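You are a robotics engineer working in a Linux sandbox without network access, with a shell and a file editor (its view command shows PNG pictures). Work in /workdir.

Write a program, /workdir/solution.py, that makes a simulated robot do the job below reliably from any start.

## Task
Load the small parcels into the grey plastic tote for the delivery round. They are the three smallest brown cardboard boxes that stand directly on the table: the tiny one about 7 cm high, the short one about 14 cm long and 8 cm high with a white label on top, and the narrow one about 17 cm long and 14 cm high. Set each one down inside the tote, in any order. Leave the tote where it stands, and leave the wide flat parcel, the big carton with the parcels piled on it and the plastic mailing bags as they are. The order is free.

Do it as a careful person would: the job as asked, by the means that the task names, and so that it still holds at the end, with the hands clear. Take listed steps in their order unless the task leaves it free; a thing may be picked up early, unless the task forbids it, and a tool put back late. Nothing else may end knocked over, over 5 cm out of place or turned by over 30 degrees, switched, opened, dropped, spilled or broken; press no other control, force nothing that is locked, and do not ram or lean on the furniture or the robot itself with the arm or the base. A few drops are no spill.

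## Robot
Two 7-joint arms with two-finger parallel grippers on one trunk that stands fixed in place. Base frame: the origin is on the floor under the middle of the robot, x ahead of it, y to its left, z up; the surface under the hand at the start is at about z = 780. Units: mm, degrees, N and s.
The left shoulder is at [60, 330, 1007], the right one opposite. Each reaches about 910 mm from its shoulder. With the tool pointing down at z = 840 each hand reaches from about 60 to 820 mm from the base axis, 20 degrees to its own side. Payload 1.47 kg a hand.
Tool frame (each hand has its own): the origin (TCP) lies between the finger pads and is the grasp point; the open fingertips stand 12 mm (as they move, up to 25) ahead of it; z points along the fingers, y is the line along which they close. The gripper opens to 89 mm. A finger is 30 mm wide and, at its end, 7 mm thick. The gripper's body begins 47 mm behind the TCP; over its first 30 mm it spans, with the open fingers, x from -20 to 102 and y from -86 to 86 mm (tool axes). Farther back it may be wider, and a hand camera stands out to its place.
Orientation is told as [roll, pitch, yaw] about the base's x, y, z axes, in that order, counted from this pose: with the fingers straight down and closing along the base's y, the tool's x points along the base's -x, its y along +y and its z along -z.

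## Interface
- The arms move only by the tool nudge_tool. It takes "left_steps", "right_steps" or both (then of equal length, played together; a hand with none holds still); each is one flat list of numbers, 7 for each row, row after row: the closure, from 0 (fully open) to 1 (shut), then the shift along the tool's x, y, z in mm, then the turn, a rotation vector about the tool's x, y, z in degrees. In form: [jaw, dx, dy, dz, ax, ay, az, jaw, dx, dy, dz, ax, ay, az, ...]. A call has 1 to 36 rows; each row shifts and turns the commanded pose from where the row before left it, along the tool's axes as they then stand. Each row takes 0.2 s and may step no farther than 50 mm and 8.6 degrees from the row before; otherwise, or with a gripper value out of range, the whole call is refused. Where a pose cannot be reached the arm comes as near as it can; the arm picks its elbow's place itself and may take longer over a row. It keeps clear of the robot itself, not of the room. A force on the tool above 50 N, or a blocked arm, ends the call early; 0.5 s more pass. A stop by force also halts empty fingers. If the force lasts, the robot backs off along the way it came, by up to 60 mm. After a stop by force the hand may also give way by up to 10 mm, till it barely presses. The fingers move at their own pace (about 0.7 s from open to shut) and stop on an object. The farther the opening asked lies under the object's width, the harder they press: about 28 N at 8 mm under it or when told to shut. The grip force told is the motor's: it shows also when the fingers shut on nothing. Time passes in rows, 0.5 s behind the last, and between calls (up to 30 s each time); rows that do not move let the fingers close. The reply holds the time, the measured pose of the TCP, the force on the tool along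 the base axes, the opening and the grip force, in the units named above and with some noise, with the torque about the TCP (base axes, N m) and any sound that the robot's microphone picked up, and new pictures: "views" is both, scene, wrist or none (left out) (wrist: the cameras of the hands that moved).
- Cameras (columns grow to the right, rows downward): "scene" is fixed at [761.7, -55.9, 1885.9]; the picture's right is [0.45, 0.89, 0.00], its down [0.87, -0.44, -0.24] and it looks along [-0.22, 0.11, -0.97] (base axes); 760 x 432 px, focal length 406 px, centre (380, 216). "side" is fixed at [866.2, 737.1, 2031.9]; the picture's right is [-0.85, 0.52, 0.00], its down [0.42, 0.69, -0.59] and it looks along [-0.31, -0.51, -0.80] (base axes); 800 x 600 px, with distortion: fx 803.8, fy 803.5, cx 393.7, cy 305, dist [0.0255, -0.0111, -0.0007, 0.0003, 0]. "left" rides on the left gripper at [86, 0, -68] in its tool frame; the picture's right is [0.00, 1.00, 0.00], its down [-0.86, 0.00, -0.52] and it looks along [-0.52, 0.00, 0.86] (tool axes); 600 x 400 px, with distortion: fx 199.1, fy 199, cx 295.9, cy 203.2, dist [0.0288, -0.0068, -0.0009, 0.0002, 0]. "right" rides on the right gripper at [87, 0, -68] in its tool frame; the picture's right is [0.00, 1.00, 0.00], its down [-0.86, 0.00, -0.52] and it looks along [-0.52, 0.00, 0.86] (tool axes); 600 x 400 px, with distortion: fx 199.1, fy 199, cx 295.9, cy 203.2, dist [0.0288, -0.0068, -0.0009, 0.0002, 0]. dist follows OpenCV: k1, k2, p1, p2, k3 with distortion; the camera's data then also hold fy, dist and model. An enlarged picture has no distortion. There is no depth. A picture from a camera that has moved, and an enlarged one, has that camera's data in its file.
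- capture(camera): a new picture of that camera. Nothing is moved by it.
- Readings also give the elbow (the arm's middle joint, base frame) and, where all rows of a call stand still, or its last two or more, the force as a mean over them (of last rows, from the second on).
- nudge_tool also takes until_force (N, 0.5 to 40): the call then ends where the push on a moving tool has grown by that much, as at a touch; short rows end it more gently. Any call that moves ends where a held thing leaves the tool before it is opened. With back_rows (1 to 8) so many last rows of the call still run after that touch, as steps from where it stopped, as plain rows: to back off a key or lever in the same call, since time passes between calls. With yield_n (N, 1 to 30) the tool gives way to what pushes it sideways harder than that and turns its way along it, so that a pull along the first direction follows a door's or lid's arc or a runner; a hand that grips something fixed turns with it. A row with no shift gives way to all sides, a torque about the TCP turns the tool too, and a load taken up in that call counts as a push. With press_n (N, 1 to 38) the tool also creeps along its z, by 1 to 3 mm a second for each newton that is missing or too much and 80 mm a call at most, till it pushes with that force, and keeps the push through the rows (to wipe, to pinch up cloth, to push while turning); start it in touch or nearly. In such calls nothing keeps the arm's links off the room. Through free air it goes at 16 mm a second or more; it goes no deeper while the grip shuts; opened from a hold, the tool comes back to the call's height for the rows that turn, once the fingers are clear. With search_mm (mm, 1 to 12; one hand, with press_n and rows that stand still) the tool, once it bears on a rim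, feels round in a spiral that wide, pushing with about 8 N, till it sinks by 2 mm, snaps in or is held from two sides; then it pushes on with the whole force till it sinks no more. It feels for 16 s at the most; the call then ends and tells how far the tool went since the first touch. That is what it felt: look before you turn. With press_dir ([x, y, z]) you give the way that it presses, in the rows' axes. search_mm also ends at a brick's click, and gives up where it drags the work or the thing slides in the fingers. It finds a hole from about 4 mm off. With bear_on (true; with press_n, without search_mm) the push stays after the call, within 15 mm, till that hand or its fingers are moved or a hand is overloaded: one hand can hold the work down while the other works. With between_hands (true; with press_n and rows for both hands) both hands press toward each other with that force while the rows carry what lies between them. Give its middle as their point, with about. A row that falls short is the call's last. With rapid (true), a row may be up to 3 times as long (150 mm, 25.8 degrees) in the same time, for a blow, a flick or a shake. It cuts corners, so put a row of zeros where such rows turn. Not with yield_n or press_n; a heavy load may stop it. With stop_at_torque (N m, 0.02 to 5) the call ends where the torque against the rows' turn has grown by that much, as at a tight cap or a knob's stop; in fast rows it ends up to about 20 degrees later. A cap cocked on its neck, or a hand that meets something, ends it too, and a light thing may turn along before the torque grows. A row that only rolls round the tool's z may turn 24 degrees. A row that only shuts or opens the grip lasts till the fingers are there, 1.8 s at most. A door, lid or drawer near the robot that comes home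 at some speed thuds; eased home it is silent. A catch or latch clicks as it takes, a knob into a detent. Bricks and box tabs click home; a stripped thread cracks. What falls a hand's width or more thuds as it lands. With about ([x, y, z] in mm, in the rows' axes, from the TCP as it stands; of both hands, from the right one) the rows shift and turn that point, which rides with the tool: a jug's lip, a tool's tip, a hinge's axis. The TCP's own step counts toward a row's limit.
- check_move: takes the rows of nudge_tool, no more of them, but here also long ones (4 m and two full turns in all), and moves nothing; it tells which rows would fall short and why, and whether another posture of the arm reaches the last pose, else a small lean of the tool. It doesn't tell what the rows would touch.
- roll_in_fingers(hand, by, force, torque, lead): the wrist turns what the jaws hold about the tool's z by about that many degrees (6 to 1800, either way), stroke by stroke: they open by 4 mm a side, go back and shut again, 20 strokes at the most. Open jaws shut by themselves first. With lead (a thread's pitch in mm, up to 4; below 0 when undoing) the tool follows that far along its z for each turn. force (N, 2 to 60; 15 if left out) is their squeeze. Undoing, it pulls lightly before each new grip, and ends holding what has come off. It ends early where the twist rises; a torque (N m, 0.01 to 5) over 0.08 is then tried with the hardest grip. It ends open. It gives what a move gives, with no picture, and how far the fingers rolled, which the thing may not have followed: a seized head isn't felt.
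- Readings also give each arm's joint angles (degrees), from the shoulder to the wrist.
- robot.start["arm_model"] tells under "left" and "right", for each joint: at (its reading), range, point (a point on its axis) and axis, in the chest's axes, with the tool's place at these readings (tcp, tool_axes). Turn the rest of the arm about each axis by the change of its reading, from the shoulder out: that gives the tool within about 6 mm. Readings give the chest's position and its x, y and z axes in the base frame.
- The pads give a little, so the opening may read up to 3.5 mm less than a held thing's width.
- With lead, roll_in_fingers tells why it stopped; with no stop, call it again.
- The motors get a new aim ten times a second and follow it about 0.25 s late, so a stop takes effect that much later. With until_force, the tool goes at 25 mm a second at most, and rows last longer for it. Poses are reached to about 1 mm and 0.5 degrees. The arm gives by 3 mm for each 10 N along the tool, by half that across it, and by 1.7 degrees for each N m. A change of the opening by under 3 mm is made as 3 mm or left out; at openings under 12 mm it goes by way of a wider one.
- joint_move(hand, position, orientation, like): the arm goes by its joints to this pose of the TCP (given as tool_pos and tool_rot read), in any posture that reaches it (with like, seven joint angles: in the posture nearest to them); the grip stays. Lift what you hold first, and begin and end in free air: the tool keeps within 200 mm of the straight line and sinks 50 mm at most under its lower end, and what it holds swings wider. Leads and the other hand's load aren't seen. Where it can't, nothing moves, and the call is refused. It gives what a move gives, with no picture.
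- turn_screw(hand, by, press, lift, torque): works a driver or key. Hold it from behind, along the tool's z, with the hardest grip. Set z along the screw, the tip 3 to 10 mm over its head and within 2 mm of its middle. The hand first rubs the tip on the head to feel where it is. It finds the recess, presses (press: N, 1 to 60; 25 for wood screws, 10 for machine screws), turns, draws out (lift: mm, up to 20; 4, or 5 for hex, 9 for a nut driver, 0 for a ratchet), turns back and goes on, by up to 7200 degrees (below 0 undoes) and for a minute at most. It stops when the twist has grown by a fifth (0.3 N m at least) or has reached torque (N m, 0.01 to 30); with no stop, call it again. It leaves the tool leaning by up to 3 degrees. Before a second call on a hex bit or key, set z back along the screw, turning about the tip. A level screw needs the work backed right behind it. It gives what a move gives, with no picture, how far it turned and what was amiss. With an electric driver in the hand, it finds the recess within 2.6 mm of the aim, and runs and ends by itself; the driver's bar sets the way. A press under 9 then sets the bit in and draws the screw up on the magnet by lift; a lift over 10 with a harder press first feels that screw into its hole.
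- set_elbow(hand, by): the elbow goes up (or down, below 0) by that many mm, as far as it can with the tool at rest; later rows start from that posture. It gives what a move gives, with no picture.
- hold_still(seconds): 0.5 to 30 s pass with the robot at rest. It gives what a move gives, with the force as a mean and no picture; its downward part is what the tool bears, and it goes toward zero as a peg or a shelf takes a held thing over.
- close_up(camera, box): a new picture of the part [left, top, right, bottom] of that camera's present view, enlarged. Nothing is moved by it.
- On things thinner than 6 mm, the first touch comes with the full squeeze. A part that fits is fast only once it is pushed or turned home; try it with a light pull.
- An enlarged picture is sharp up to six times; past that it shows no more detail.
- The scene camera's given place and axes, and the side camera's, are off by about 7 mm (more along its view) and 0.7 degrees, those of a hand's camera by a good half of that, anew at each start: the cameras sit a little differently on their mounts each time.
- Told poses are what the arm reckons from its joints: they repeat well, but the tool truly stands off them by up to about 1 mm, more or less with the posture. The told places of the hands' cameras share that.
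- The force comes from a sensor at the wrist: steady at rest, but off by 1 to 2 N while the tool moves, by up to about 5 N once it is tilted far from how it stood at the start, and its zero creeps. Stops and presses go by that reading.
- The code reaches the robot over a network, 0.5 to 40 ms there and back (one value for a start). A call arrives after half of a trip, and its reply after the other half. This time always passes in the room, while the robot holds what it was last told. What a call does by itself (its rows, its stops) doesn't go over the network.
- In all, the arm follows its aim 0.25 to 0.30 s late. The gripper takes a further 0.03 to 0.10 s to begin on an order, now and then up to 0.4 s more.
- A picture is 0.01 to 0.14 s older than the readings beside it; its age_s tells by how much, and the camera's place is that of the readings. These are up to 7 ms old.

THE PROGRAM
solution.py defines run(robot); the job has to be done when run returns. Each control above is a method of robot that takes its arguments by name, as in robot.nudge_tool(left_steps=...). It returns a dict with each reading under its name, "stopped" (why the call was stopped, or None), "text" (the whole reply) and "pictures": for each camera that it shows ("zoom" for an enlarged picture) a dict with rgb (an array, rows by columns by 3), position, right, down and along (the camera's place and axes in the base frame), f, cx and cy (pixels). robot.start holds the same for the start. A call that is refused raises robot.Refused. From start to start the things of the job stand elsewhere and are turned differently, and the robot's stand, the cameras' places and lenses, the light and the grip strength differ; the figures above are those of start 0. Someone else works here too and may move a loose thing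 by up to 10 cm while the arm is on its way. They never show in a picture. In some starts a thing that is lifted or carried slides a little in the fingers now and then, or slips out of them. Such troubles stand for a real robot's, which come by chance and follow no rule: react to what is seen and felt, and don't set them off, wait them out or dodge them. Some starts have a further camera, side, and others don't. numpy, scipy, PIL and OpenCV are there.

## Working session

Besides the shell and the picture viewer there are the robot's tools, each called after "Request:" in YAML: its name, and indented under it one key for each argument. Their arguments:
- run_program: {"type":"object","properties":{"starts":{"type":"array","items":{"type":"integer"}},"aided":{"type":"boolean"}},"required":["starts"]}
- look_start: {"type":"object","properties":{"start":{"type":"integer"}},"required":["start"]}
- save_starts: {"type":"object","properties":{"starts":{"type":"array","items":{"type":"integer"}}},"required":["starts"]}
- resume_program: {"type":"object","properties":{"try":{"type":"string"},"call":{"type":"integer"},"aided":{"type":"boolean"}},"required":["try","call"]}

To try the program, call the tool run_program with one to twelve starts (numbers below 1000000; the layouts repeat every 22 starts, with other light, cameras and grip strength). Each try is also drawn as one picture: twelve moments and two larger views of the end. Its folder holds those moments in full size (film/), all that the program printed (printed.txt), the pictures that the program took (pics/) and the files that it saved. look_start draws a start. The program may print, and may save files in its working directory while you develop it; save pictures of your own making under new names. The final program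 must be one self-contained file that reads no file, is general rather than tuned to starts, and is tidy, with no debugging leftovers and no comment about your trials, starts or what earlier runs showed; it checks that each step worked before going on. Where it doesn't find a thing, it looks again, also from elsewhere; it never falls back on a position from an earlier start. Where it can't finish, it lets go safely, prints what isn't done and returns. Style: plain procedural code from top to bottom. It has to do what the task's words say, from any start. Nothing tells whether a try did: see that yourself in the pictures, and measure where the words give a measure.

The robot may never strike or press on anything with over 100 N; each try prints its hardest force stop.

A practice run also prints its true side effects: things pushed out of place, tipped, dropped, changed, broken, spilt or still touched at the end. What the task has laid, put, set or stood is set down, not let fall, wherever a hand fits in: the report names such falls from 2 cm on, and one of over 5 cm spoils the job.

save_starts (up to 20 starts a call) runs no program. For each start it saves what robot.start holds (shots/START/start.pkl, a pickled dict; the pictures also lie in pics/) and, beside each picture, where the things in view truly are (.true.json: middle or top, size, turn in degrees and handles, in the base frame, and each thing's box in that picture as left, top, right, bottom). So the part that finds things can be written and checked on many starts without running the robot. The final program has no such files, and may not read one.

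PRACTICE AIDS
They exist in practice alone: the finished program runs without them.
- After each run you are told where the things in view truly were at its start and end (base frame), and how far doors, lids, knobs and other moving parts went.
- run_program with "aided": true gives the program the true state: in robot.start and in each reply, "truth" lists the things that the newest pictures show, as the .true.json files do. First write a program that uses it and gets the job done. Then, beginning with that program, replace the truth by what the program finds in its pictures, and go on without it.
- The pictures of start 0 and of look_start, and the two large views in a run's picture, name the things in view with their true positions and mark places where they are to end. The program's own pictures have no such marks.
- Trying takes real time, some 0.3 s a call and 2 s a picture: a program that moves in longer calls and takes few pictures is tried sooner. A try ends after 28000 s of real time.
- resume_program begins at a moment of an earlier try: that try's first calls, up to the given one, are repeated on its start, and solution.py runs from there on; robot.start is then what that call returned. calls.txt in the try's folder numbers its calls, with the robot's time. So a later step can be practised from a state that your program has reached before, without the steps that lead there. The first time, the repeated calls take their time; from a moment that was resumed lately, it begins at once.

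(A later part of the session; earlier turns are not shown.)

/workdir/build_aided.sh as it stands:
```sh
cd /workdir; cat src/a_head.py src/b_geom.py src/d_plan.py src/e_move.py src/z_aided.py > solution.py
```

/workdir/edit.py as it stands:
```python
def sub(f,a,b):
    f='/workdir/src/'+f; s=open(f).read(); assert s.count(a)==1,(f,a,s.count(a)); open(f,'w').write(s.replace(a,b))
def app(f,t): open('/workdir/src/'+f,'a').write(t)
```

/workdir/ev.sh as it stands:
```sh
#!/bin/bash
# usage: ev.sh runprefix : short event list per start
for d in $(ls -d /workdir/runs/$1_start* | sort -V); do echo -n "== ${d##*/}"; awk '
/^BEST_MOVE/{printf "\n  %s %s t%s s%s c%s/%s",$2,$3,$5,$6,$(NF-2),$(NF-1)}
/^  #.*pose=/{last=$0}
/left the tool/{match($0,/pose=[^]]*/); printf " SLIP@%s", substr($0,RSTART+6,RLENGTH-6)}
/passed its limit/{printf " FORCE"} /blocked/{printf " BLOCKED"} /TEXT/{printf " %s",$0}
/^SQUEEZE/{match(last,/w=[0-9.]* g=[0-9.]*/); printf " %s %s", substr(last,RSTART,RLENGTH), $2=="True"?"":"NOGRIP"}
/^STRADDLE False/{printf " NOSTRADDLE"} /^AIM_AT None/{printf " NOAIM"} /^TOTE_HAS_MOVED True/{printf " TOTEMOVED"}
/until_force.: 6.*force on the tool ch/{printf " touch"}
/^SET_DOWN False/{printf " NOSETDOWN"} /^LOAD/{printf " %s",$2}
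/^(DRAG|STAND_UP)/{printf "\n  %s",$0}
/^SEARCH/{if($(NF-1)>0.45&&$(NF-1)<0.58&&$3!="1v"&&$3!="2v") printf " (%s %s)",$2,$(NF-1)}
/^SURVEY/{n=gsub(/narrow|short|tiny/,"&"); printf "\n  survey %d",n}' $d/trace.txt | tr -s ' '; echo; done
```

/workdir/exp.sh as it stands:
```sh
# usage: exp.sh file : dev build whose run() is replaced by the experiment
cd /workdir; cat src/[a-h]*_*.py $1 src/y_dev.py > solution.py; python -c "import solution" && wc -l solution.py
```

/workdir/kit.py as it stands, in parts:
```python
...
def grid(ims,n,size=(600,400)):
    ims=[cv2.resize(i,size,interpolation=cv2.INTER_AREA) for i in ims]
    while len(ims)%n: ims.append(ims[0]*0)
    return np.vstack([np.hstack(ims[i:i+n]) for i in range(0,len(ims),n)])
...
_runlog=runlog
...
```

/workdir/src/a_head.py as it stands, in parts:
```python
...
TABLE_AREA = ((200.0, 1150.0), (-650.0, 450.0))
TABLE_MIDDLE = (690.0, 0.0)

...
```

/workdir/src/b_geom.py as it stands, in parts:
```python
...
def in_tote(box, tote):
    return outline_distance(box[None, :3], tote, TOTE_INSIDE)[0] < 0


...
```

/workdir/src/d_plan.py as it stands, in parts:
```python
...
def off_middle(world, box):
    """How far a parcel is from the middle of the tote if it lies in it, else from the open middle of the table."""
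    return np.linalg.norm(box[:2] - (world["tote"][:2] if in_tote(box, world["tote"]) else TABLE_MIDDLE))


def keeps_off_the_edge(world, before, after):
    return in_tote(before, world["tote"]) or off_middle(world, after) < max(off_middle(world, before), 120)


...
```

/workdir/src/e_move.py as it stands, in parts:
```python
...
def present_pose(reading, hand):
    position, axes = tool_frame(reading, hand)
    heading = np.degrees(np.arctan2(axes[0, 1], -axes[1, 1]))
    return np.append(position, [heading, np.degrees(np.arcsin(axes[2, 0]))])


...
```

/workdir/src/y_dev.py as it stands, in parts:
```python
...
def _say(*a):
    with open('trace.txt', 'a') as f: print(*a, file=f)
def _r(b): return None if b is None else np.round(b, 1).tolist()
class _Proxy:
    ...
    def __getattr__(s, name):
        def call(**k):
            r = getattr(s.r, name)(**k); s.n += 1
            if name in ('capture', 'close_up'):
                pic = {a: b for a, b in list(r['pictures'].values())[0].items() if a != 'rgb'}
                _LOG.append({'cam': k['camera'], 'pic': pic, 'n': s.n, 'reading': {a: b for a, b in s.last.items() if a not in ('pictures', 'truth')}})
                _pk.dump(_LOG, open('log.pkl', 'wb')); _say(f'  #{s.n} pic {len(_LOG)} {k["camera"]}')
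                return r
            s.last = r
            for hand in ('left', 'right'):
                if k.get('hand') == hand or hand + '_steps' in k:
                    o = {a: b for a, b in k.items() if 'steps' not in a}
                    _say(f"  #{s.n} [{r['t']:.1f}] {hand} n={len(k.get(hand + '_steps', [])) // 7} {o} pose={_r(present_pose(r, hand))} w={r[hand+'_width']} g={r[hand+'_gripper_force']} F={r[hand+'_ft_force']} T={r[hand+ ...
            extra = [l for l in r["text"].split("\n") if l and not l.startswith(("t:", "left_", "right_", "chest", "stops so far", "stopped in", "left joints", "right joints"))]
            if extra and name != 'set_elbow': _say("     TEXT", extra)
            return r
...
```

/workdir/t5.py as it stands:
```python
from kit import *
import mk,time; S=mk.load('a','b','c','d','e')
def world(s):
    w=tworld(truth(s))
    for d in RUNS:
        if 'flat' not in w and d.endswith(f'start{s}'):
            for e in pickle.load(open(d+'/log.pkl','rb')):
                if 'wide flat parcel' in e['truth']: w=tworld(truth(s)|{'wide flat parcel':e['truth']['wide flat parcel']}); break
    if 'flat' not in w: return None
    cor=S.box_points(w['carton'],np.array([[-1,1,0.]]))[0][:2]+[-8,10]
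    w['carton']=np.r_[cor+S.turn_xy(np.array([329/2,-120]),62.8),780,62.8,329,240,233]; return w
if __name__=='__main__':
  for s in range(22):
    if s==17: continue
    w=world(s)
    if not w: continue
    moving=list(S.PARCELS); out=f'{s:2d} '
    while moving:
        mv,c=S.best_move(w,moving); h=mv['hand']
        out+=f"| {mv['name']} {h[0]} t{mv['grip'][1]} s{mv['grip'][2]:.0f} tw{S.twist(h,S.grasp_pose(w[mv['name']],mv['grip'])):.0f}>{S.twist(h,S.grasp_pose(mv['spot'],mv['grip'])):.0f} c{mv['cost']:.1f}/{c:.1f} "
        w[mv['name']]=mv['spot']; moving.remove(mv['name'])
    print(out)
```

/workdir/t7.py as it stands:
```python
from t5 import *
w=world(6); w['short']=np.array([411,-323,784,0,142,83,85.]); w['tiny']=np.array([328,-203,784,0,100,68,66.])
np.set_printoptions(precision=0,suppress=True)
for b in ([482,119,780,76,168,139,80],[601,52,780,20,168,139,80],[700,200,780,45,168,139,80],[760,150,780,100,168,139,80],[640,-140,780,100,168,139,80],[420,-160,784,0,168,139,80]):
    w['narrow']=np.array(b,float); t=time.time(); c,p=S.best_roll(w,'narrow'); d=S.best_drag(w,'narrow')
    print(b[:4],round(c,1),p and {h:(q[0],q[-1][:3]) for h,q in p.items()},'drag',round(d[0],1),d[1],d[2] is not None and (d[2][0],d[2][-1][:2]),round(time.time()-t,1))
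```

View /workdir/runs/012_start6/film.png

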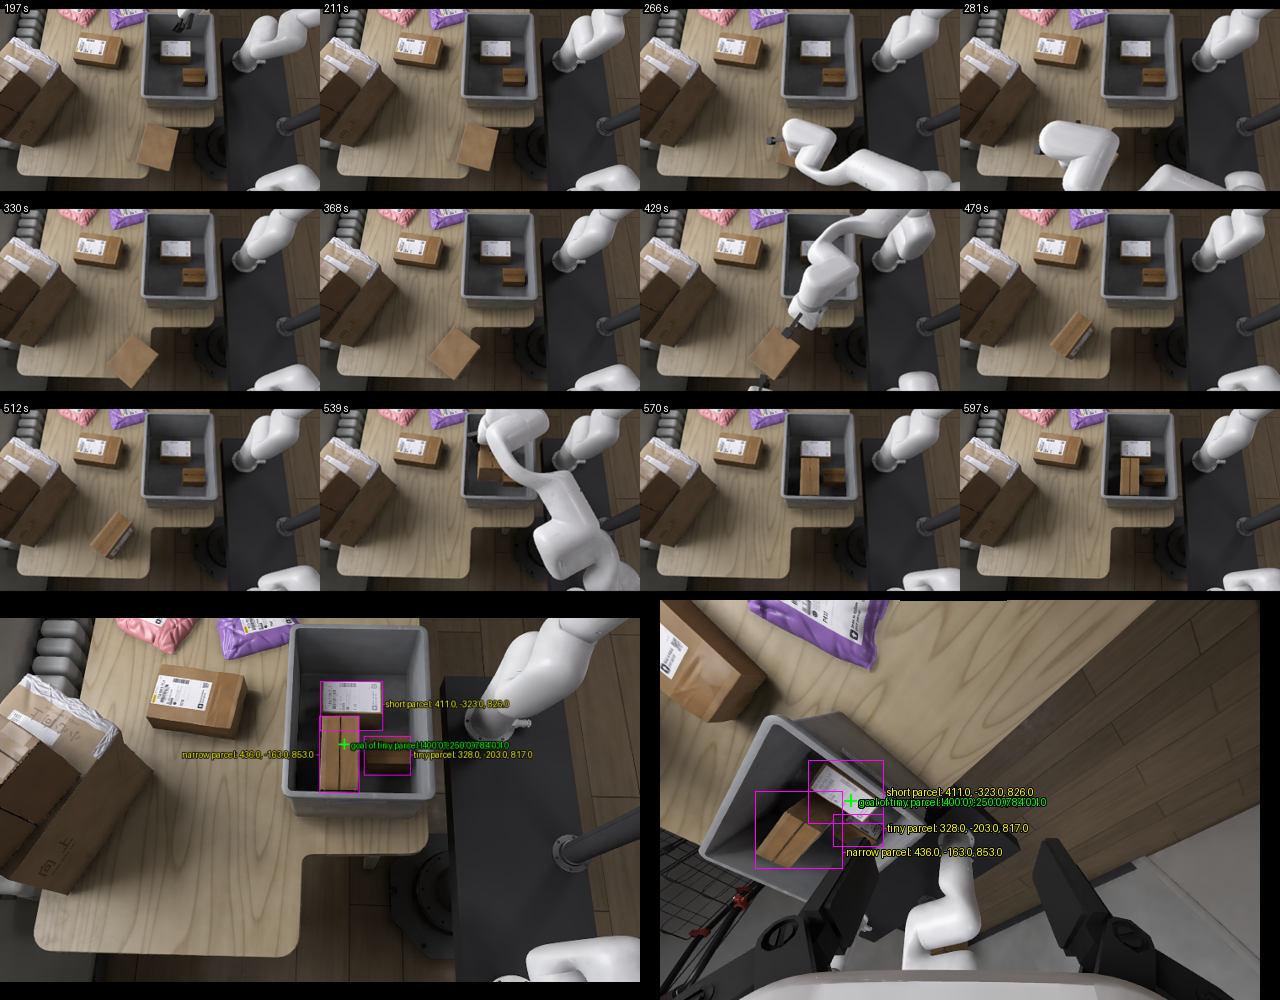

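```bash
cd /workdir && python - <<'E'
from edit import *
sub('d_plan.py','''    return in_tote(before, world["tote"]) or off_middle(world, after) < max(off_middle(world, before), 120)
''','''    allowed = max(off_middle(world, before) - np.linalg.norm(after[:2] - before[:2]) / 2, 130)
    return in_tote(before, world["tote"]) or off_middle(world, after) < allowed
''')
sub('a_head.py','TABLE_MIDDLE = (690.0, 0.0)','TABLE_MIDDLE = (690.0, -20.0)')
E
python t7.py | cut -c1-60,200-; git commit -qam "recoveries" ; git add src; git commit -qm "h_job"; for f in runs/0{05,06,07,08,09,10}_start*/trace.txt; do grep -B1 "left the tool" $f | sed -E 's/ q=\[[^]]*\]//; s/ T=\[[^]]*\]//; s/ F=\[[^]]*\]//; s/stopped in//' | grep "n=" | cut -c1-120 | sed "s|^|${f:5:11} |"; done 2>/dev/null | grep -B0 "stop=.*row"
```

```text
[482, 119, 780, 76] 261.9 {'left': (array([458., 243., 840.,ay([482., 119., 885.,   0.,   0.]), array([551., 129.])) 0.7
[601, 52, 780, 20] 137937.8 {'left': (array([503., 123., 840rray([608.,  48., 888., 330.,  15.]), array([717.,  -3.])) 0.7
[700, 200, 780, 45] 162754792.4 {'left': (array([664., 307.,ft (array([707., 196., 888., 330.,  15.]), array([707.,  16.])) 1.0
[760, 150, 780, 100] inf None drag 4.8 left (array([767., 14
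[640, -140, 780, 100] 239.9 {'left': (array([575., -27., 832right (array([ 644., -133.,  888.,   60.,   15.]), array([745., -69.])) 0.8
[420, -160, 784, 0] 1045.5 {'left': (array([361., -54., 840. left (array([ 420., -160.,  889.,  270.,    0.]), array([ 388., -173.])) 0.9
006_start0/   [56.5] right n=3 {} pose=[658.3, -92.0, 839.8, 17.2, -0.1] w=82.1 g=0.1 stop= row 3 (right hand): the held thing left 
--
006_start2/   [57.4] right n=3 {} pose=[467.3, -71.7, 839.3, -13.1, 0.1] w=82.9 g=1.4 stop= row 3 (right hand): the held thing left 
--
006_start2/   [106.9] right n=3 {} pose=[469.2, -70.0, 839.0, -12.9, 0.1] w=82.9 g=1.3 stop= row 3 (right hand): the held thing left
--
006_start2/   [156.3] right n=3 {} pose=[468.7, -69.3, 839.6, -13.0, 0.0] w=82.9 g=3.0 stop= row 3 (right hand): the held thing left
--
006_start2/   [225.8] right n=20 {} pose=[513.3, 42.6, 1122.6, 0.0, 23.0] w=76.7 g=0.0 stop= row 6 (right hand): the held thing left
--
006_start3/   [99.9] right n=3 {} pose=[646.6, -24.5, 839.0, -41.3, -0.3] w=82.5 g=1.1 stop= row 3 (right hand): the held thing left
--
006_start3/   [128.4] left n=11 {} pose=[584.1, 130.7, 1012.8, 13.8, -0.1] w=75.6 g=0.1 stop= row 5 (left hand): the held thing left
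--
006_start3/   [145.8] left n=11 {} pose=[583.9, 130.1, 1013.4, 14.1, -0.1] w=76.0 g=0.0 stop= row 5 (left hand): the held thing left
--
006_start4/   [38.2] right n=11 {} pose=[776.9, -129.4, 1048.0, 28.9, 18.1] w=65.2 g=0.0 stop= row 9 (right hand): the held thing le
--
006_start4/   [60.2] right n=11 {} pose=[780.0, -121.6, 951.9, 31.9, 15.4] w=65.5 g=0.0 stop= row 5 (right hand): the held thing lef
--
006_start4/   [82.2] right n=11 {} pose=[780.5, -129.0, 961.6, 39.0, 15.0] w=65.2 g=0.1 stop= row 5 (right hand): the held thing lef
006_start4/   [161.2] left n=3 {} pose=[757.5, 16.0, 843.6, -0.6, 19.9] w=82.8 g=2.0 stop= row 3 (left hand): the held thing left th
--
007_start2/   [76.4] right n=11 {} pose=[814.3, -217.3, 991.5, 68.9, 36.0] w=0.0 g=21.7 stop= row 6 (right hand): the held thing lef
--
007_start4/   [119.5] left n=11 {} pose=[526.6, 175.6, 1036.5, 73.0, -0.1] w=0.0 g=22.9 stop= row 6 (left hand): the held thing left
--
007_start4/   [137.7] left n=11 {} pose=[538.2, 174.8, 1057.8, 71.1, -0.1] w=4.0 g=2.5 stop= row 6 (left hand): the held thing left 
--
007_start6/   [74.0] right n=11 {} pose=[752.4, -141.8, 1067.4, 81.8, 18.2] w=76.8 g=0.1 stop= row 11 (right hand): the held thing l
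--
007_start6/   [133.0] left n=11 {} pose=[600.0, 108.0, 1085.6, -95.1, 0.1] w=43.2 g=3.0 stop= row 7 (left hand): the held thing left
--
008_start10   [82.2] left n=11 {} pose=[659.7, 136.4, 1028.7, -32.8, 0.2] w=0.0 g=19.3 stop= row 5 (left hand): the held thing left 
--
008_start12   [41.0] right n=11 {} pose=[808.9, -53.2, 1069.9, -7.5, 35.0] w=77.8 g=0.0 stop= row 11 (right hand): the held thing le
--
008_start13   [123.6] left n=11 {} pose=[818.5, 212.0, 1041.7, -4.1, 22.5] w=0.0 g=23.0 stop= row 6 (left hand): the held thing left
--
008_start21   [133.8] right n=11 {} pose=[500.3, 113.6, 1029.1, 74.1, -0.0] w=0.0 g=23.0 stop= row 5 (right hand): the held thing le
--
009_start44   #46 [138.4] right n=22 {} pose=[497.0, -185.9, 1057.9, 124.5, 36.7] w=62.4 g=0.0 stop= row 13 (right hand): the held t
--
009_start44   #76 [220.2] left n=21 {} pose=[538.6, 60.8, 1122.7, 5.4, 4.0] w=73.6 g=0.1 stop= row 9 (left hand): the held thing lef
009_start44   #100 [288.7] left n=11 {} pose=[614.7, 114.9, 1030.4, -3.9, 0.0] w=76.0 g=0.0 stop= row 5 (left hand): the held thing 
010_start45   #24 [78.4] right n=12 {} pose=[651.7, -119.7, 968.9, 10.9, 0.7] w=65.6 g=0.1 stop=row 6 (right hand): the held thing l
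010_start45   #94 [273.5] left n=12 {} pose=[582.6, 228.9, 1048.4, -47.9, -0.2] w=77.2 g=0.1 stop=row 6 (left hand): the held thing 
010_start51   #204 [704.3] right n=12 {} pose=[815.8, -165.1, 1088.0, 68.6, 39.9] w=65.2 g=0.0 stop=row 9 (right hand): the held thi
--
010_start51   #271 [896.5] right n=14 {} pose=[467.6, -164.7, 1129.8, -0.3, 34.8] w=62.8 g=0.6 stop=row 14 (right hand): the held thbash: git: command not found
bash: git: command not found
bash: git: command not found
```

```bash
cd /workdir && mkdir -p bak && cp -r src bak/src_1345 && cat > x3.py <<'E'

# practice only: open the jaws at a random moment of a carry
_carry0, _play0, _drops = carry, play, collections.Counter()
_armed = {}
def carry(state, hand, tote, box, grip):
    rng = _armed.setdefault("rng", np.random.default_rng(int(abs(sum(state["reading"]["right_joint angles"])) * 100)))
    key = tuple(sorted(box[4:]))
    _armed["rows"] = int(rng.integers(6, 27)) if _drops[key] < 1 and sum(_drops.values()) < 2 and rng.random() < 0.6 else None
    _armed["key"] = key
    r = _carry0(state, hand, tote, box, grip)
    _armed["rows"] = None
    return r
def play(state, rows, **options):
    k = _armed.get("rows")
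    if k is None: return _play0(state, rows, **options)
    (hand, r), = rows.items()
    if k >= len(r) - 2:
        _armed["rows"] = max(k - len(r) + 2, 1); return _play0(state, rows, **options)
    _armed["rows"] = None; _drops[_armed["key"]] += 1
    _play0(state, {hand: [list(x) for x in r[:k]] + [[0.0, *x[1:]] for x in r[k:k + 3]]})
    _say("INJECT", _armed["key"], _r(present_pose(state["reading"], hand)))
    return False
E
./exp.sh x3.py; sed -i 's#/^(DRAG|STAND_UP)/{printf "\\n  %s",$0}#/^(DRAG|FREE|INJECT)/{printf "\\n  %s",$0} /^STAND_UP/{printf "\\n  STAND_UP"}#' ev.sh; grep -n INJECT ev.sh
```

```text
1154 solution.py
12:/^(DRAG|FREE|INJECT)/{printf "\n  %s",$0} /^STAND_UP/{printf "\n  STAND_UP"}
```

Request:
run_program:
  starts: [51,52,53,54,55,56,57,58]

```text
start 51: the program ran to its end; ended at 741 s after 246 calls; force stops 0; side effects: none; picture: runs/013_start51/film.png
truly, at the start (base frame, mm): narrow parcel middle [513.0, 79.0, 849.0], turned -130.0 degrees; tote top [400.0, -250.0, 784.0], turned -90.0 degrees; short parcel middle [686.0, 1.0, 822.0], turned 7.0 degrees; tiny parcel middle [822.0, -148.0, 813.0], turned -111.0 degrees; tote box middle [400.0, -250.0, 870.0], turned -90.0 degrees
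truly, at the end (base frame, mm): narrow parcel middle [440.0, -309.0, 853.0], turned 179.0 degrees; tote top [400.0, -250.0, 784.0], turned -90.0 degrees; short parcel middle [379.0, -165.0, 826.0], turned -90.0 degrees; tiny parcel middle [343.0, -320.0, 818.0], turned 0.0 degrees
All three parcels are set down in the tote.

start 52: the program ran to its end; ended at 603 s after 192 calls; force stops 0; side effects: none; picture: runs/013_start52/film.png
truly, at the start (base frame, mm): narrow parcel middle [632.0, 76.0, 849.0], turned 179.0 degrees; tote top [371.0, -218.0, 784.0], turned 88.0 degrees; short parcel middle [739.0, -84.0, 822.0], turned 6.0 degrees; tiny parcel middle [620.0, -234.0, 813.0], turned -169.0 degrees; tote box middle [371.0, -218.0, 870.0], turned 88.0 degrees
truly, at the end (base frame, mm): narrow parcel middle [415.0, -136.0, 853.0], turned 88.0 degrees; tote top [371.0, -218.0, 784.0], turned 88.0 degrees; short parcel middle [417.0, -304.0, 826.0], turned -92.0 degrees; tiny parcel middle [339.0, -218.0, 817.0], turned 178.0 degrees
All three parcels are set down in the tote.

start 53: the program ran to its end; ended at 259 s after 91 calls; force stops 0; side effects: none; picture: runs/013_start53/film.png
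truly, at the start (base frame, mm): narrow parcel middle [564.0, 125.0, 849.0], turned 154.0 degrees; tote top [400.0, -250.0, 784.0], turned -90.0 degrees; short parcel middle [675.0, -102.0, 822.0], turned -74.0 degrees; tiny parcel middle [822.0, -148.0, 813.0], turned -111.0 degrees; tote box middle [400.0, -250.0, 870.0], turned -90.0 degrees; mailing bag middle [647.0, -575.0, 795.0], turned -70.0 degrees; wide flat parcel middle [776.0, -335.0, 811.0], turned -98.0 degrees
truly, at the end (base frame, mm): narrow parcel middle [364.0, -236.0, 853.0], turned 90.0 degrees; tote top [400.0, -250.0, 784.0], turned -90.0 degrees; short parcel middle [412.0, -332.0, 826.0], turned -90.0 degrees; tiny parcel middle [365.0, -129.0, 817.0], turned -90.0 degrees
All three parcels are set down in the tote.

start 54: the program ran to its end; ended at 326 s after 117 calls; force stops 0; side effects: none; picture: runs/013_start54/film.png
truly, at the start (base frame, mm): narrow parcel middle [660.0, 137.0, 849.0], turned 57.0 degrees; tote top [365.0, -231.0, 784.0], turned 89.0 degrees; short parcel middle [739.0, -17.0, 822.0], turned 75.0 degrees; tiny parcel middle [711.0, -181.0, 813.0], turned 31.0 degrees; tote box middle [365.0, -231.0, 870.0], turned 89.0 degrees
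truly, at the end (base frame, mm): narrow parcel middle [343.0, -148.0, 853.0], turned 89.0 degrees; tote top [365.0, -231.0, 784.0], turned 89.0 degrees; short parcel middle [404.0, -318.0, 826.0], turned 89.0 degrees; tiny parcel middle [320.0, -232.0, 817.0], turned -1.0 degrees
All three parcels are set down in the tote.

start 55: the program ran to its end; ended at 536 s after 195 calls; force stops 0; side effects: none; picture: runs/013_start55/film.png
truly, at the start (base frame, mm): narrow parcel middle [504.0, 121.0, 849.0], turned -42.0 degrees; tote top [381.0, -237.0, 784.0], turned 88.0 degrees; short parcel middle [722.0, 9.0, 822.0], turned -68.0 degrees; tiny parcel middle [669.0, -130.0, 813.0], turned 20.0 degrees; tote box middle [381.0, -237.0, 870.0], turned 88.0 degrees
truly, at the end (base frame, mm): narrow parcel middle [421.0, -156.0, 853.0], turned -2.0 degrees; tote top [381.0, -237.0, 784.0], turned 88.0 degrees; short parcel middle [380.0, -309.0, 826.0], turned -92.0 degrees; tiny parcel middle [312.0, -151.0, 817.0], turned -2.0 degrees
All three parcels are set down in the tote.

start 56: the program ran to its end; ended at 315 s after 115 calls; force stops 0; side effects: none; picture: runs/013_start56/film.png
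truly, at the start (base frame, mm): narrow parcel middle [621.0, 97.0, 849.0], turned -121.0 degrees; tote top [478.0, -280.0, 784.0], turned 96.0 degrees; short parcel middle [808.0, -53.0, 822.0], turned 82.0 degrees; tiny parcel middle [815.0, -231.0, 813.0], turned 5.0 degrees; tote box middle [478.0, -280.0, 870.0], turned 96.0 degrees; right elastic cord middle [476.0, 682.0, 744.0]
truly, at the end (base frame, mm): narrow parcel middle [436.0, -198.0, 853.0], turned -84.0 degrees; tote top [478.0, -280.0, 784.0], turned 96.0 degrees; short parcel middle [536.0, -356.0, 826.0], turned 95.0 degrees; tiny parcel middle [442.0, -281.0, 817.0], turned 6.0 degrees
All three parcels are set down in the tote.

start 57: the program ran to its end; ended at 321 s after 112 calls; force stops 0; side effects: none; picture: runs/013_start57/film.png
truly, at the start (base frame, mm): narrow parcel middle [818.0, 212.0, 849.0], turned -94.0 degrees; tote top [415.0, -166.0, 784.0], turned 93.0 degrees; short parcel middle [678.0, -83.0, 822.0], turned 142.0 degrees; tiny parcel middle [822.0, -148.0, 813.0], turned -111.0 degrees; tote box middle [415.0, -166.0, 870.0], turned 93.0 degrees; right elastic cord middle [426.0, 731.0, 744.0]
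truly, at the end (base frame, mm): narrow parcel middle [440.0, -156.0, 853.0], turned -87.0 degrees; tote top [415.0, -166.0, 784.0], turned 93.0 degrees; short parcel middle [432.0, -251.0, 826.0], turned 93.0 degrees; tiny parcel middle [422.0, -48.0, 817.0], turned -88.0 degrees
All three parcels are set down in the tote.

start 58: the program ran to its end; ended at 331 s after 115 calls; force stops 0; side effects: none; picture: runs/013_start58/film.png
truly, at the start (base frame, mm): narrow parcel middle [692.0, 80.0, 849.0], turned 82.0 degrees; tote top [400.0, -300.0, 784.0], turned -90.0 degrees; short parcel middle [709.0, -130.0, 822.0], turned -6.0 degrees; tiny parcel middle [822.0, -198.0, 813.0], turned -111.0 degrees; tote box middle [400.0, -300.0, 870.0], turned -90.0 degrees; right elastic cord middle [426.0, 681.0, 744.0]
truly, at the end (base frame, mm): narrow parcel middle [388.0, -287.0, 853.0], turned 90.0 degrees; tote top [400.0, -300.0, 784.0], turned -90.0 degrees; short parcel middle [356.0, -384.0, 826.0], turned -90.0 degrees; tiny parcel middle [403.0, -189.0, 817.0], turned -90.0 degrees
All three parcels are set down in the tote.
```

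```bash
cd /workdir; ./ev.sh 013 | cut -c1-210
```

```text
== 013_start51 (carton 0.57)
 survey 3
 short right t10.0, s0.0] c2.2/12.1 w=81.2 g=15.8 SLIP@684.6, 1.7, 1003.3, 96.9, 11.0 False (carton 0.56)
 survey 3
 tiny right t35.0, s27.0] c8.1/13.1 w=68.0 g=16.9 SLIP@811.9, -173.3, 955.7, 68.7, 35.1 False
 survey 3
 short left t10.0, s0.0] c2.2/9.1 w=81.6 g=15.8 True
 tiny right t35.0, s9.0] c4.1/7.3 w=68.4 g=19.7 
 INJECT (np.float64(66.0), np.float64(68.0), np.float64(100.0)) [424.8, -316.0, 1099.0, -66.5, 35.0] False (tiny 0.47)
 survey 3 touch
 DRAG right [311.6, -243.1, 880.0, 0.0, -15.0] -> [360.4, -293.3] 0.1s
 FREE tiny [319.6, -243.1, 784.0, -0.8, 100.0, 66.0, 68.0] True 0.8s (tiny 0.52)
 survey 3
 tiny right t0.0, s0.0] c1.4/7.9 w=66.0 g=17.9 True
 narrow right t0.0, s0.0] c6.8/6.8 w=80.0 g=18.3 SLIP@513.9, 78.6, 1032.4, -39.4, 0.3 False (narrow 0.49)
 survey 3
 narrow right t0.0, s0.0] c17.6/17.6 w=80.0 g=18.4 SLIP@511.1, 76.3, 1079.6, -39.5, 0.3 False (narrow 0.49)
 survey 3
 narrow right t0.0, s0.0] c15.8/15.8 w=80.0 g=17.9 True
 survey 3
== 013_start52
 survey 3
 tiny right t10.0, s-9.0] c2.2/11.9 w=67.8 g=16.7 True
 short right t30.0, s0.0] c6.4/8.0 w=81.6 g=12.1 True
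 narrow left t0.0, s0.0] c1.6/1.6 w=80.0 g=16.7 TEXT ['heard: thud']
 INJECT (np.float64(80.0), np.float64(139.0), np.float64(168.0)) [572.0, -48.6, 1157.3, -134.8, -1.5] False
 survey 3 touch
 DRAG right [723.6, -56.7, 888.0, 30.0, 15.0] -> [697.8, 8.4] 0.1s
 FREE narrow [716.7, -60.7, 780.0, 66.6, 168.0, 139.0, 80.0] True 2.0s
 survey 3 touch
 DRAG left [702.5, -4.5, 888.0, 330.0, 15.0] -> [726.3, 21.2] 0.1s
 FREE narrow [695.6, -0.5, 780.0, 69.8, 168.0, 139.0, 80.0] True 1.7s (narrow 0.47)
 survey 3
 STAND_UP
 FREE narrow [717.9, 18.9, 780.0, 71.7, 168.0, 139.0, 80.0] True 0.2s
 survey 3
 narrow left t0.0, s0.0] c1.5/1.5 w=80.0 g=16.1 True
 survey 3
== 013_start53
 survey 3
 short right t0.0, s0.0] c1.3/12.0 w=81.5 g=13.0 True
 tiny right t35.0, s27.0] c8.0/11.4 w=67.9 g=20.6 True
 narrow left t0.0, s0.0] c3.2/3.2 w=80.1 g=20.0 True
 survey 3
== 013_start54
 survey 3
 tiny right t0.0, s-9.0] c2.3/7.4 w=68.0 g=18.9 TEXT ['heard: thud']
 INJECT (np.float64(66.0), np.float64(68.0), np.float64(100.0)) [717.6, -176.2, 1085.1, 31.0, 7.9] False
 survey 3
 tiny right t0.0, s0.0] c0.2/7.2 w=68.0 g=16.3 True
 narrow left t0.0, s0.0] c2.1/4.6 w=80.0 g=16.2 True
 short right t15.0, s0.0] c2.5/2.5 w=81.6 g=13.9 True
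 survey 3
== 013_start55
 survey 3
 tiny right t0.0, s0.0] c1.0/9.2 w=68.0 g=16.6 TEXT ['heard: thud']
 INJECT (np.float64(66.0), np.float64(68.0), np.float64(100.0)) [323.6, -176.6, 1084.5, -1.7, 0.1] False
 survey 3
 tiny right t0.0, s-18.0] c3.0/6.5 w=68.0 g=16.4 True
 short right t15.0, s0.0] c1.1/3.3 w=81.6 g=14.4 SLIP@723.1, 9.1, 1107.8, 22.9, 24.6 TEXT ['heard: thud'] False
 survey 3
 short right t15.0, s0.0] c1.1/3.3 w=81.6 g=15.1 TEXT ['heard: thud']
 INJECT (np.float64(83.0), np.float64(85.0), np.float64(142.0)) [610.7, -52.3, 1105.9, 22.3, 17.0] False
 survey 3
 short right t5.0, s0.0] c0.4/2.6 w=81.1 g=17.4 True
 narrow left t0.0, s0.0] c2.2/2.2 w=80.0 g=16.7 SLIP@503.6, 118.4, 1069.3, -131.7, 0.1 False (narrow 0.46) (narrow 0.56)
 survey 3
 narrow left t0.0, s0.0] c2.2/2.2 w=80.0 g=16.3 True
 survey 3
== 013_start56
 survey 3
 tiny right t15.0, s0.0] c3.7/13.6 w=68.0 g=18.3 True
 short right t30.0, s0.0] c3.5/7.4 w=81.7 g=16.3 True
 narrow left t0.0, s0.0] c3.9/3.9 w=79.9 g=17.3 TEXT ['heard: thud']
 INJECT (np.float64(80.0), np.float64(139.0), np.float64(168.0)) [662.5, -49.6, 1156.7, -16.7, 23.0] False (narrow 0.51) (narrow 0.52)
 survey 3
 narrow left t10.0, s0.0] c3.9/3.9 w=79.9 g=16.7 True
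 survey 3
== 013_start57
 survey 3
 tiny right t35.0, s27.0] c7.6/11.7 w=68.0 g=16.5 True
 short right t0.0, s0.0] c1.4/4.1 w=81.6 g=16.4 True
 narrow left t20.0, s0.0] c2.3/2.3 w=80.0 g=16.7 TEXT ['heard: thud']
 INJECT (np.float64(80.0), np.float64(139.0), np.float64(168.0)) [818.2, 210.4, 1164.5, -4.0, 34.9] False (narrow 0.50)
 survey 3
 narrow left t30.0, s0.0] c2.8/2.8 w=80.3 g=16.9 True (narrow 0.56)
 survey 3
== 013_start58 (carton 0.50)
 survey 3
 short right t0.0, s0.0] c1.4/11.9 w=81.7 g=11.7 True
 tiny right t30.0, s27.0] c7.7/10.5 w=68.0 g=18.8 TEXT ['heard: thud']
 INJECT (np.float64(66.0), np.float64(68.0), np.float64(100.0)) [601.9, -223.6, 1095.1, 75.3, 30.1] False (carton 0.57) (tiny 0.49)
 survey 3
 tiny right t0.0, s0.0] c0.6/7.4 w=68.0 g=16.3 True
 narrow right t25.0, s0.0] c6.6/6.6 w=79.9 g=16.8 True (carton 0.56)
 survey 3
```

View /workdir/runs/013_start51/film.png

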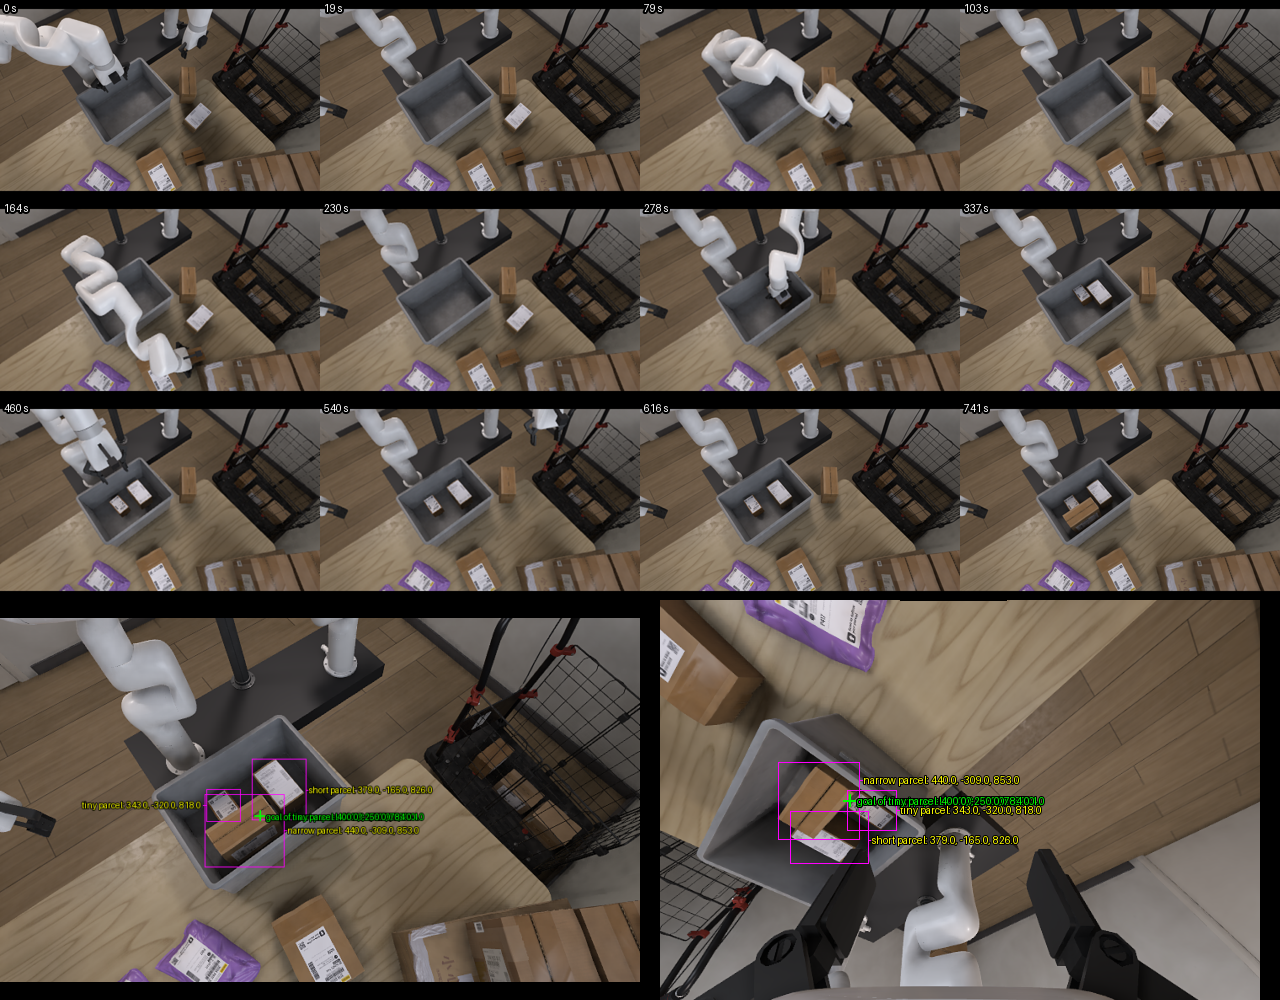

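```bash
cd /workdir
grep -h "^SEARCH carton" runs/013_start*/trace.txt | awk '{print $(NF-1)}' | sort -n | tr '\n' ' '; echo; grep -h "^SEARCH flat" runs/013_start*/trace.txt | awk '{print $(NF-1)}' | sort -n | head -5| tr '\n' ' '; echo; grep -h "^SEARCH tote" runs/013_start*/trace.txt | awk '{print $3":"$(NF-1)}' | sort -t: -k2 -n | head -15| tr '\n' ' '; echo; grep -h "^SEARCH [nst][ahi].* 1v" runs/013_start*/trace.txt | awk '{print $2":"$(NF-1)}' | sort -t: -k2 -n | head -8| tr '\n' ' '; echo; grep -h "^TRACK" runs/013_start*/trace.txt | awk '{print $2":"$(NF-1)}' | sort -t: -k2 -n | head -12| tr '\n' ' '; echo; grep -h "^SEARCH carton" runs/013_start58/trace.txt runs/013_start51/trace.txt;  grep -h "'like'" runs/013_start*/trace.txt | cut -c1-30,190-400 | head -5
```

```text
0.50 0.56 0.56 0.57 0.57 0.59 0.61 0.64 0.64 0.66 0.66 0.67 0.67 0.68 0.68 0.68 0.69 0.69 0.69 0.69 0.70 0.70 0.71 0.71 0.71 0.71 0.76 0.76 0.76 0.77 0.77 0.77 0.78 0.81 
0.81 0.81 0.82 0.82 0.82 
2v:0.66 2v:0.67 2v:0.67 1v:0.68 2v:0.68 1v:0.69 2v:0.69 2v:0.69 5v:0.69 5v:0.69 1v:0.70 5v:0.70 2v:0.71 2v:0.72 2v:0.72 
narrow:0.76 narrow:0.76 narrow:0.76 narrow:0.77 narrow:0.78 narrow:0.78 narrow:0.79 narrow:0.80 
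tiny:0.63 narrow:0.68 narrow:0.69 narrow:0.69 narrow:0.70 narrow:0.70 narrow:0.71 narrow:0.72 narrow:0.72 narrow:0.73 narrow:0.74 narrow:0.74 
SEARCH carton 5v [1054.0, -124.3, 780.0, 63.8, 329.0, 240.0, 233.0] 0.50 2.6s
SEARCH carton 5v [1053.7, -124.3, 780.0, 63.7, 329.0, 240.0, 233.0] 0.57 1.6s
SEARCH carton 5v [1053.5, -124.1, 780.0, 63.4, 329.0, 240.0, 233.0] 0.56 2.5s
SEARCH carton 5v [1053.4, -71.1, 780.0, 62.5, 329.0, 240.0, 233.0] 0.57 4.3s
SEARCH carton 5v [1052.5, -71.5, 780.0, 62.2, 329.0, 240.0, 233.0] 0.56 3.2s
SEARCH carton 5v [1053.4, -71.1, 780.0, 62.8, 329.0, 240.0, 233.0] 0.59 4.0s
SEARCH carton 5v [1053.2, -71.7, 780.0, 62.6, 329.0, 240.0, 233.0] 0.66 4.3s
SEARCH carton 5v [1053.0, -71.6, 780.0, 62.6, 329.0, 240.0, 233.0] 0.67 3.9s
SEARCH carton 5v [1053.3, -71.3, 780.0, 62.6, 329.0, 240.0, 233.0] 0.64 3.1s
SEARCH carton 5v [1052.9, -71.3, 780.0, 62.7, 329.0, 240.0, 233.0] 0.64 3.5s
SEARCH carton 5v [1053.4, -71.5, 780.0, 62.7, 329.0, 240.0, 233.0] 0.66 2.6s
  #70 [231.7] right n=0 {'hand1, -0.3] w=88.4 g=0.0 F=[0.0, -0.2, 0.1] T=[0.03, -0.01, 0.0] q=[4, -18, -37, 92, -10, 102, 10] stop=
  #106 [328.5] right n=0 {'han1, -0.2] w=76.8 g=0.0 F=[-0.1, 0.2, -0.4] T=[-0.02, -0.04, 0.0] q=[4, -17, -37, 92, -11, 102, 10] stop=
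  #160 [514.8] right n=0 {'han, 0.1] w=88.3 g=0.1 F=[0.4, 0.4, 0.1] T=[-0.06, 0.06, 0.02] q=[3, -17, -37, 92, -11, 102, 10] stop=
  #2 [7.3] right n=0 {'hand': -0.3] w=88.9 g=0.1 F=[0.1, 0.0, -0.3] T=[0.0, 0.02, 0.0] q=[3, -17, -37, 92, -10, 102, 10] stop=
  #57 [162.0] right n=0 {'hand 0.1] w=79.1 g=0.1 F=[0.0, 0.0, -0.2] T=[0.0, 0.0, 0.01] q=[3, -18, -37, 92, -11, 102, 10] stop=
```

```bash
cd /workdir && for d in runs/01[03]_start*; do echo -n "${d:5} "; awk '/^SURVEY/{exit} /^SEARCH/{printf "%s:%s ",$2,$(NF-1)}' $d/trace.txt; echo; done; python - <<'E'
from kit import *
L=_=__import__('kit')._runlog('runs/013_start58')
cv2.imwrite('v.png',grid([e['pic']['rgb'][:,:,::-1] for e in L[:6]],3))
E
```

```text
010_start44 tote:0.74 flat:0.83 carton:0.61 narrow:0.74 short:0.93 tiny:0.70 tote:0.83 
010_start45 tote:0.75 flat:0.81 carton:0.73 narrow:0.80 short:0.92 tiny:0.72 tote:0.96 
010_start46 tote:0.81 flat:0.88 carton:0.64 narrow:0.69 short:0.85 tiny:0.72 tote:0.79 
010_start47 tote:0.76 flat:0.77 carton:0.62 narrow:0.71 short:0.87 tiny:0.67 tote:0.89 
010_start48 tote:0.82 flat:0.88 carton:0.75 narrow:0.65 short:0.93 tiny:0.72 tote:0.82 
010_start49 tote:0.78 flat:0.86 carton:0.67 narrow:0.79 short:0.91 tiny:0.71 tote:0.66 
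010_start50 tote:0.74 flat:0.68 carton:0.65 narrow:0.67 short:0.64 tiny:0.60 tote:0.87 
010_start51 tote:0.82 flat:0.84 carton:0.58 narrow:0.69 short:0.83 tiny:0.63 tote:0.76 
013_start51 tote:0.83 flat:0.85 carton:0.57 narrow:0.70 short:0.83 tiny:0.64 tote:0.76 
013_start52 tote:0.77 flat:0.85 carton:0.76 narrow:0.84 short:0.89 tiny:0.78 tote:0.80 
013_start53 tote:0.85 flat:0.84 carton:0.61 narrow:0.73 short:0.85 tiny:0.61 tote:0.77 
013_start54 tote:0.69 flat:0.83 carton:0.71 narrow:0.64 short:0.80 tiny:0.61 tote:0.68 
013_start55 tote:0.80 flat:0.84 carton:0.71 narrow:0.72 short:0.88 tiny:0.68 tote:0.70 
013_start56 tote:0.84 flat:0.82 carton:0.69 narrow:0.76 short:0.83 tiny:0.63 tote:0.85 
013_start57 tote:0.83 flat:0.89 carton:0.69 narrow:0.83 short:0.88 tiny:0.76 tote:0.69 
013_start58 tote:0.75 flat:0.82 carton:0.50 narrow:0.68 short:0.74 tiny:0.59 tote:0.96 
```

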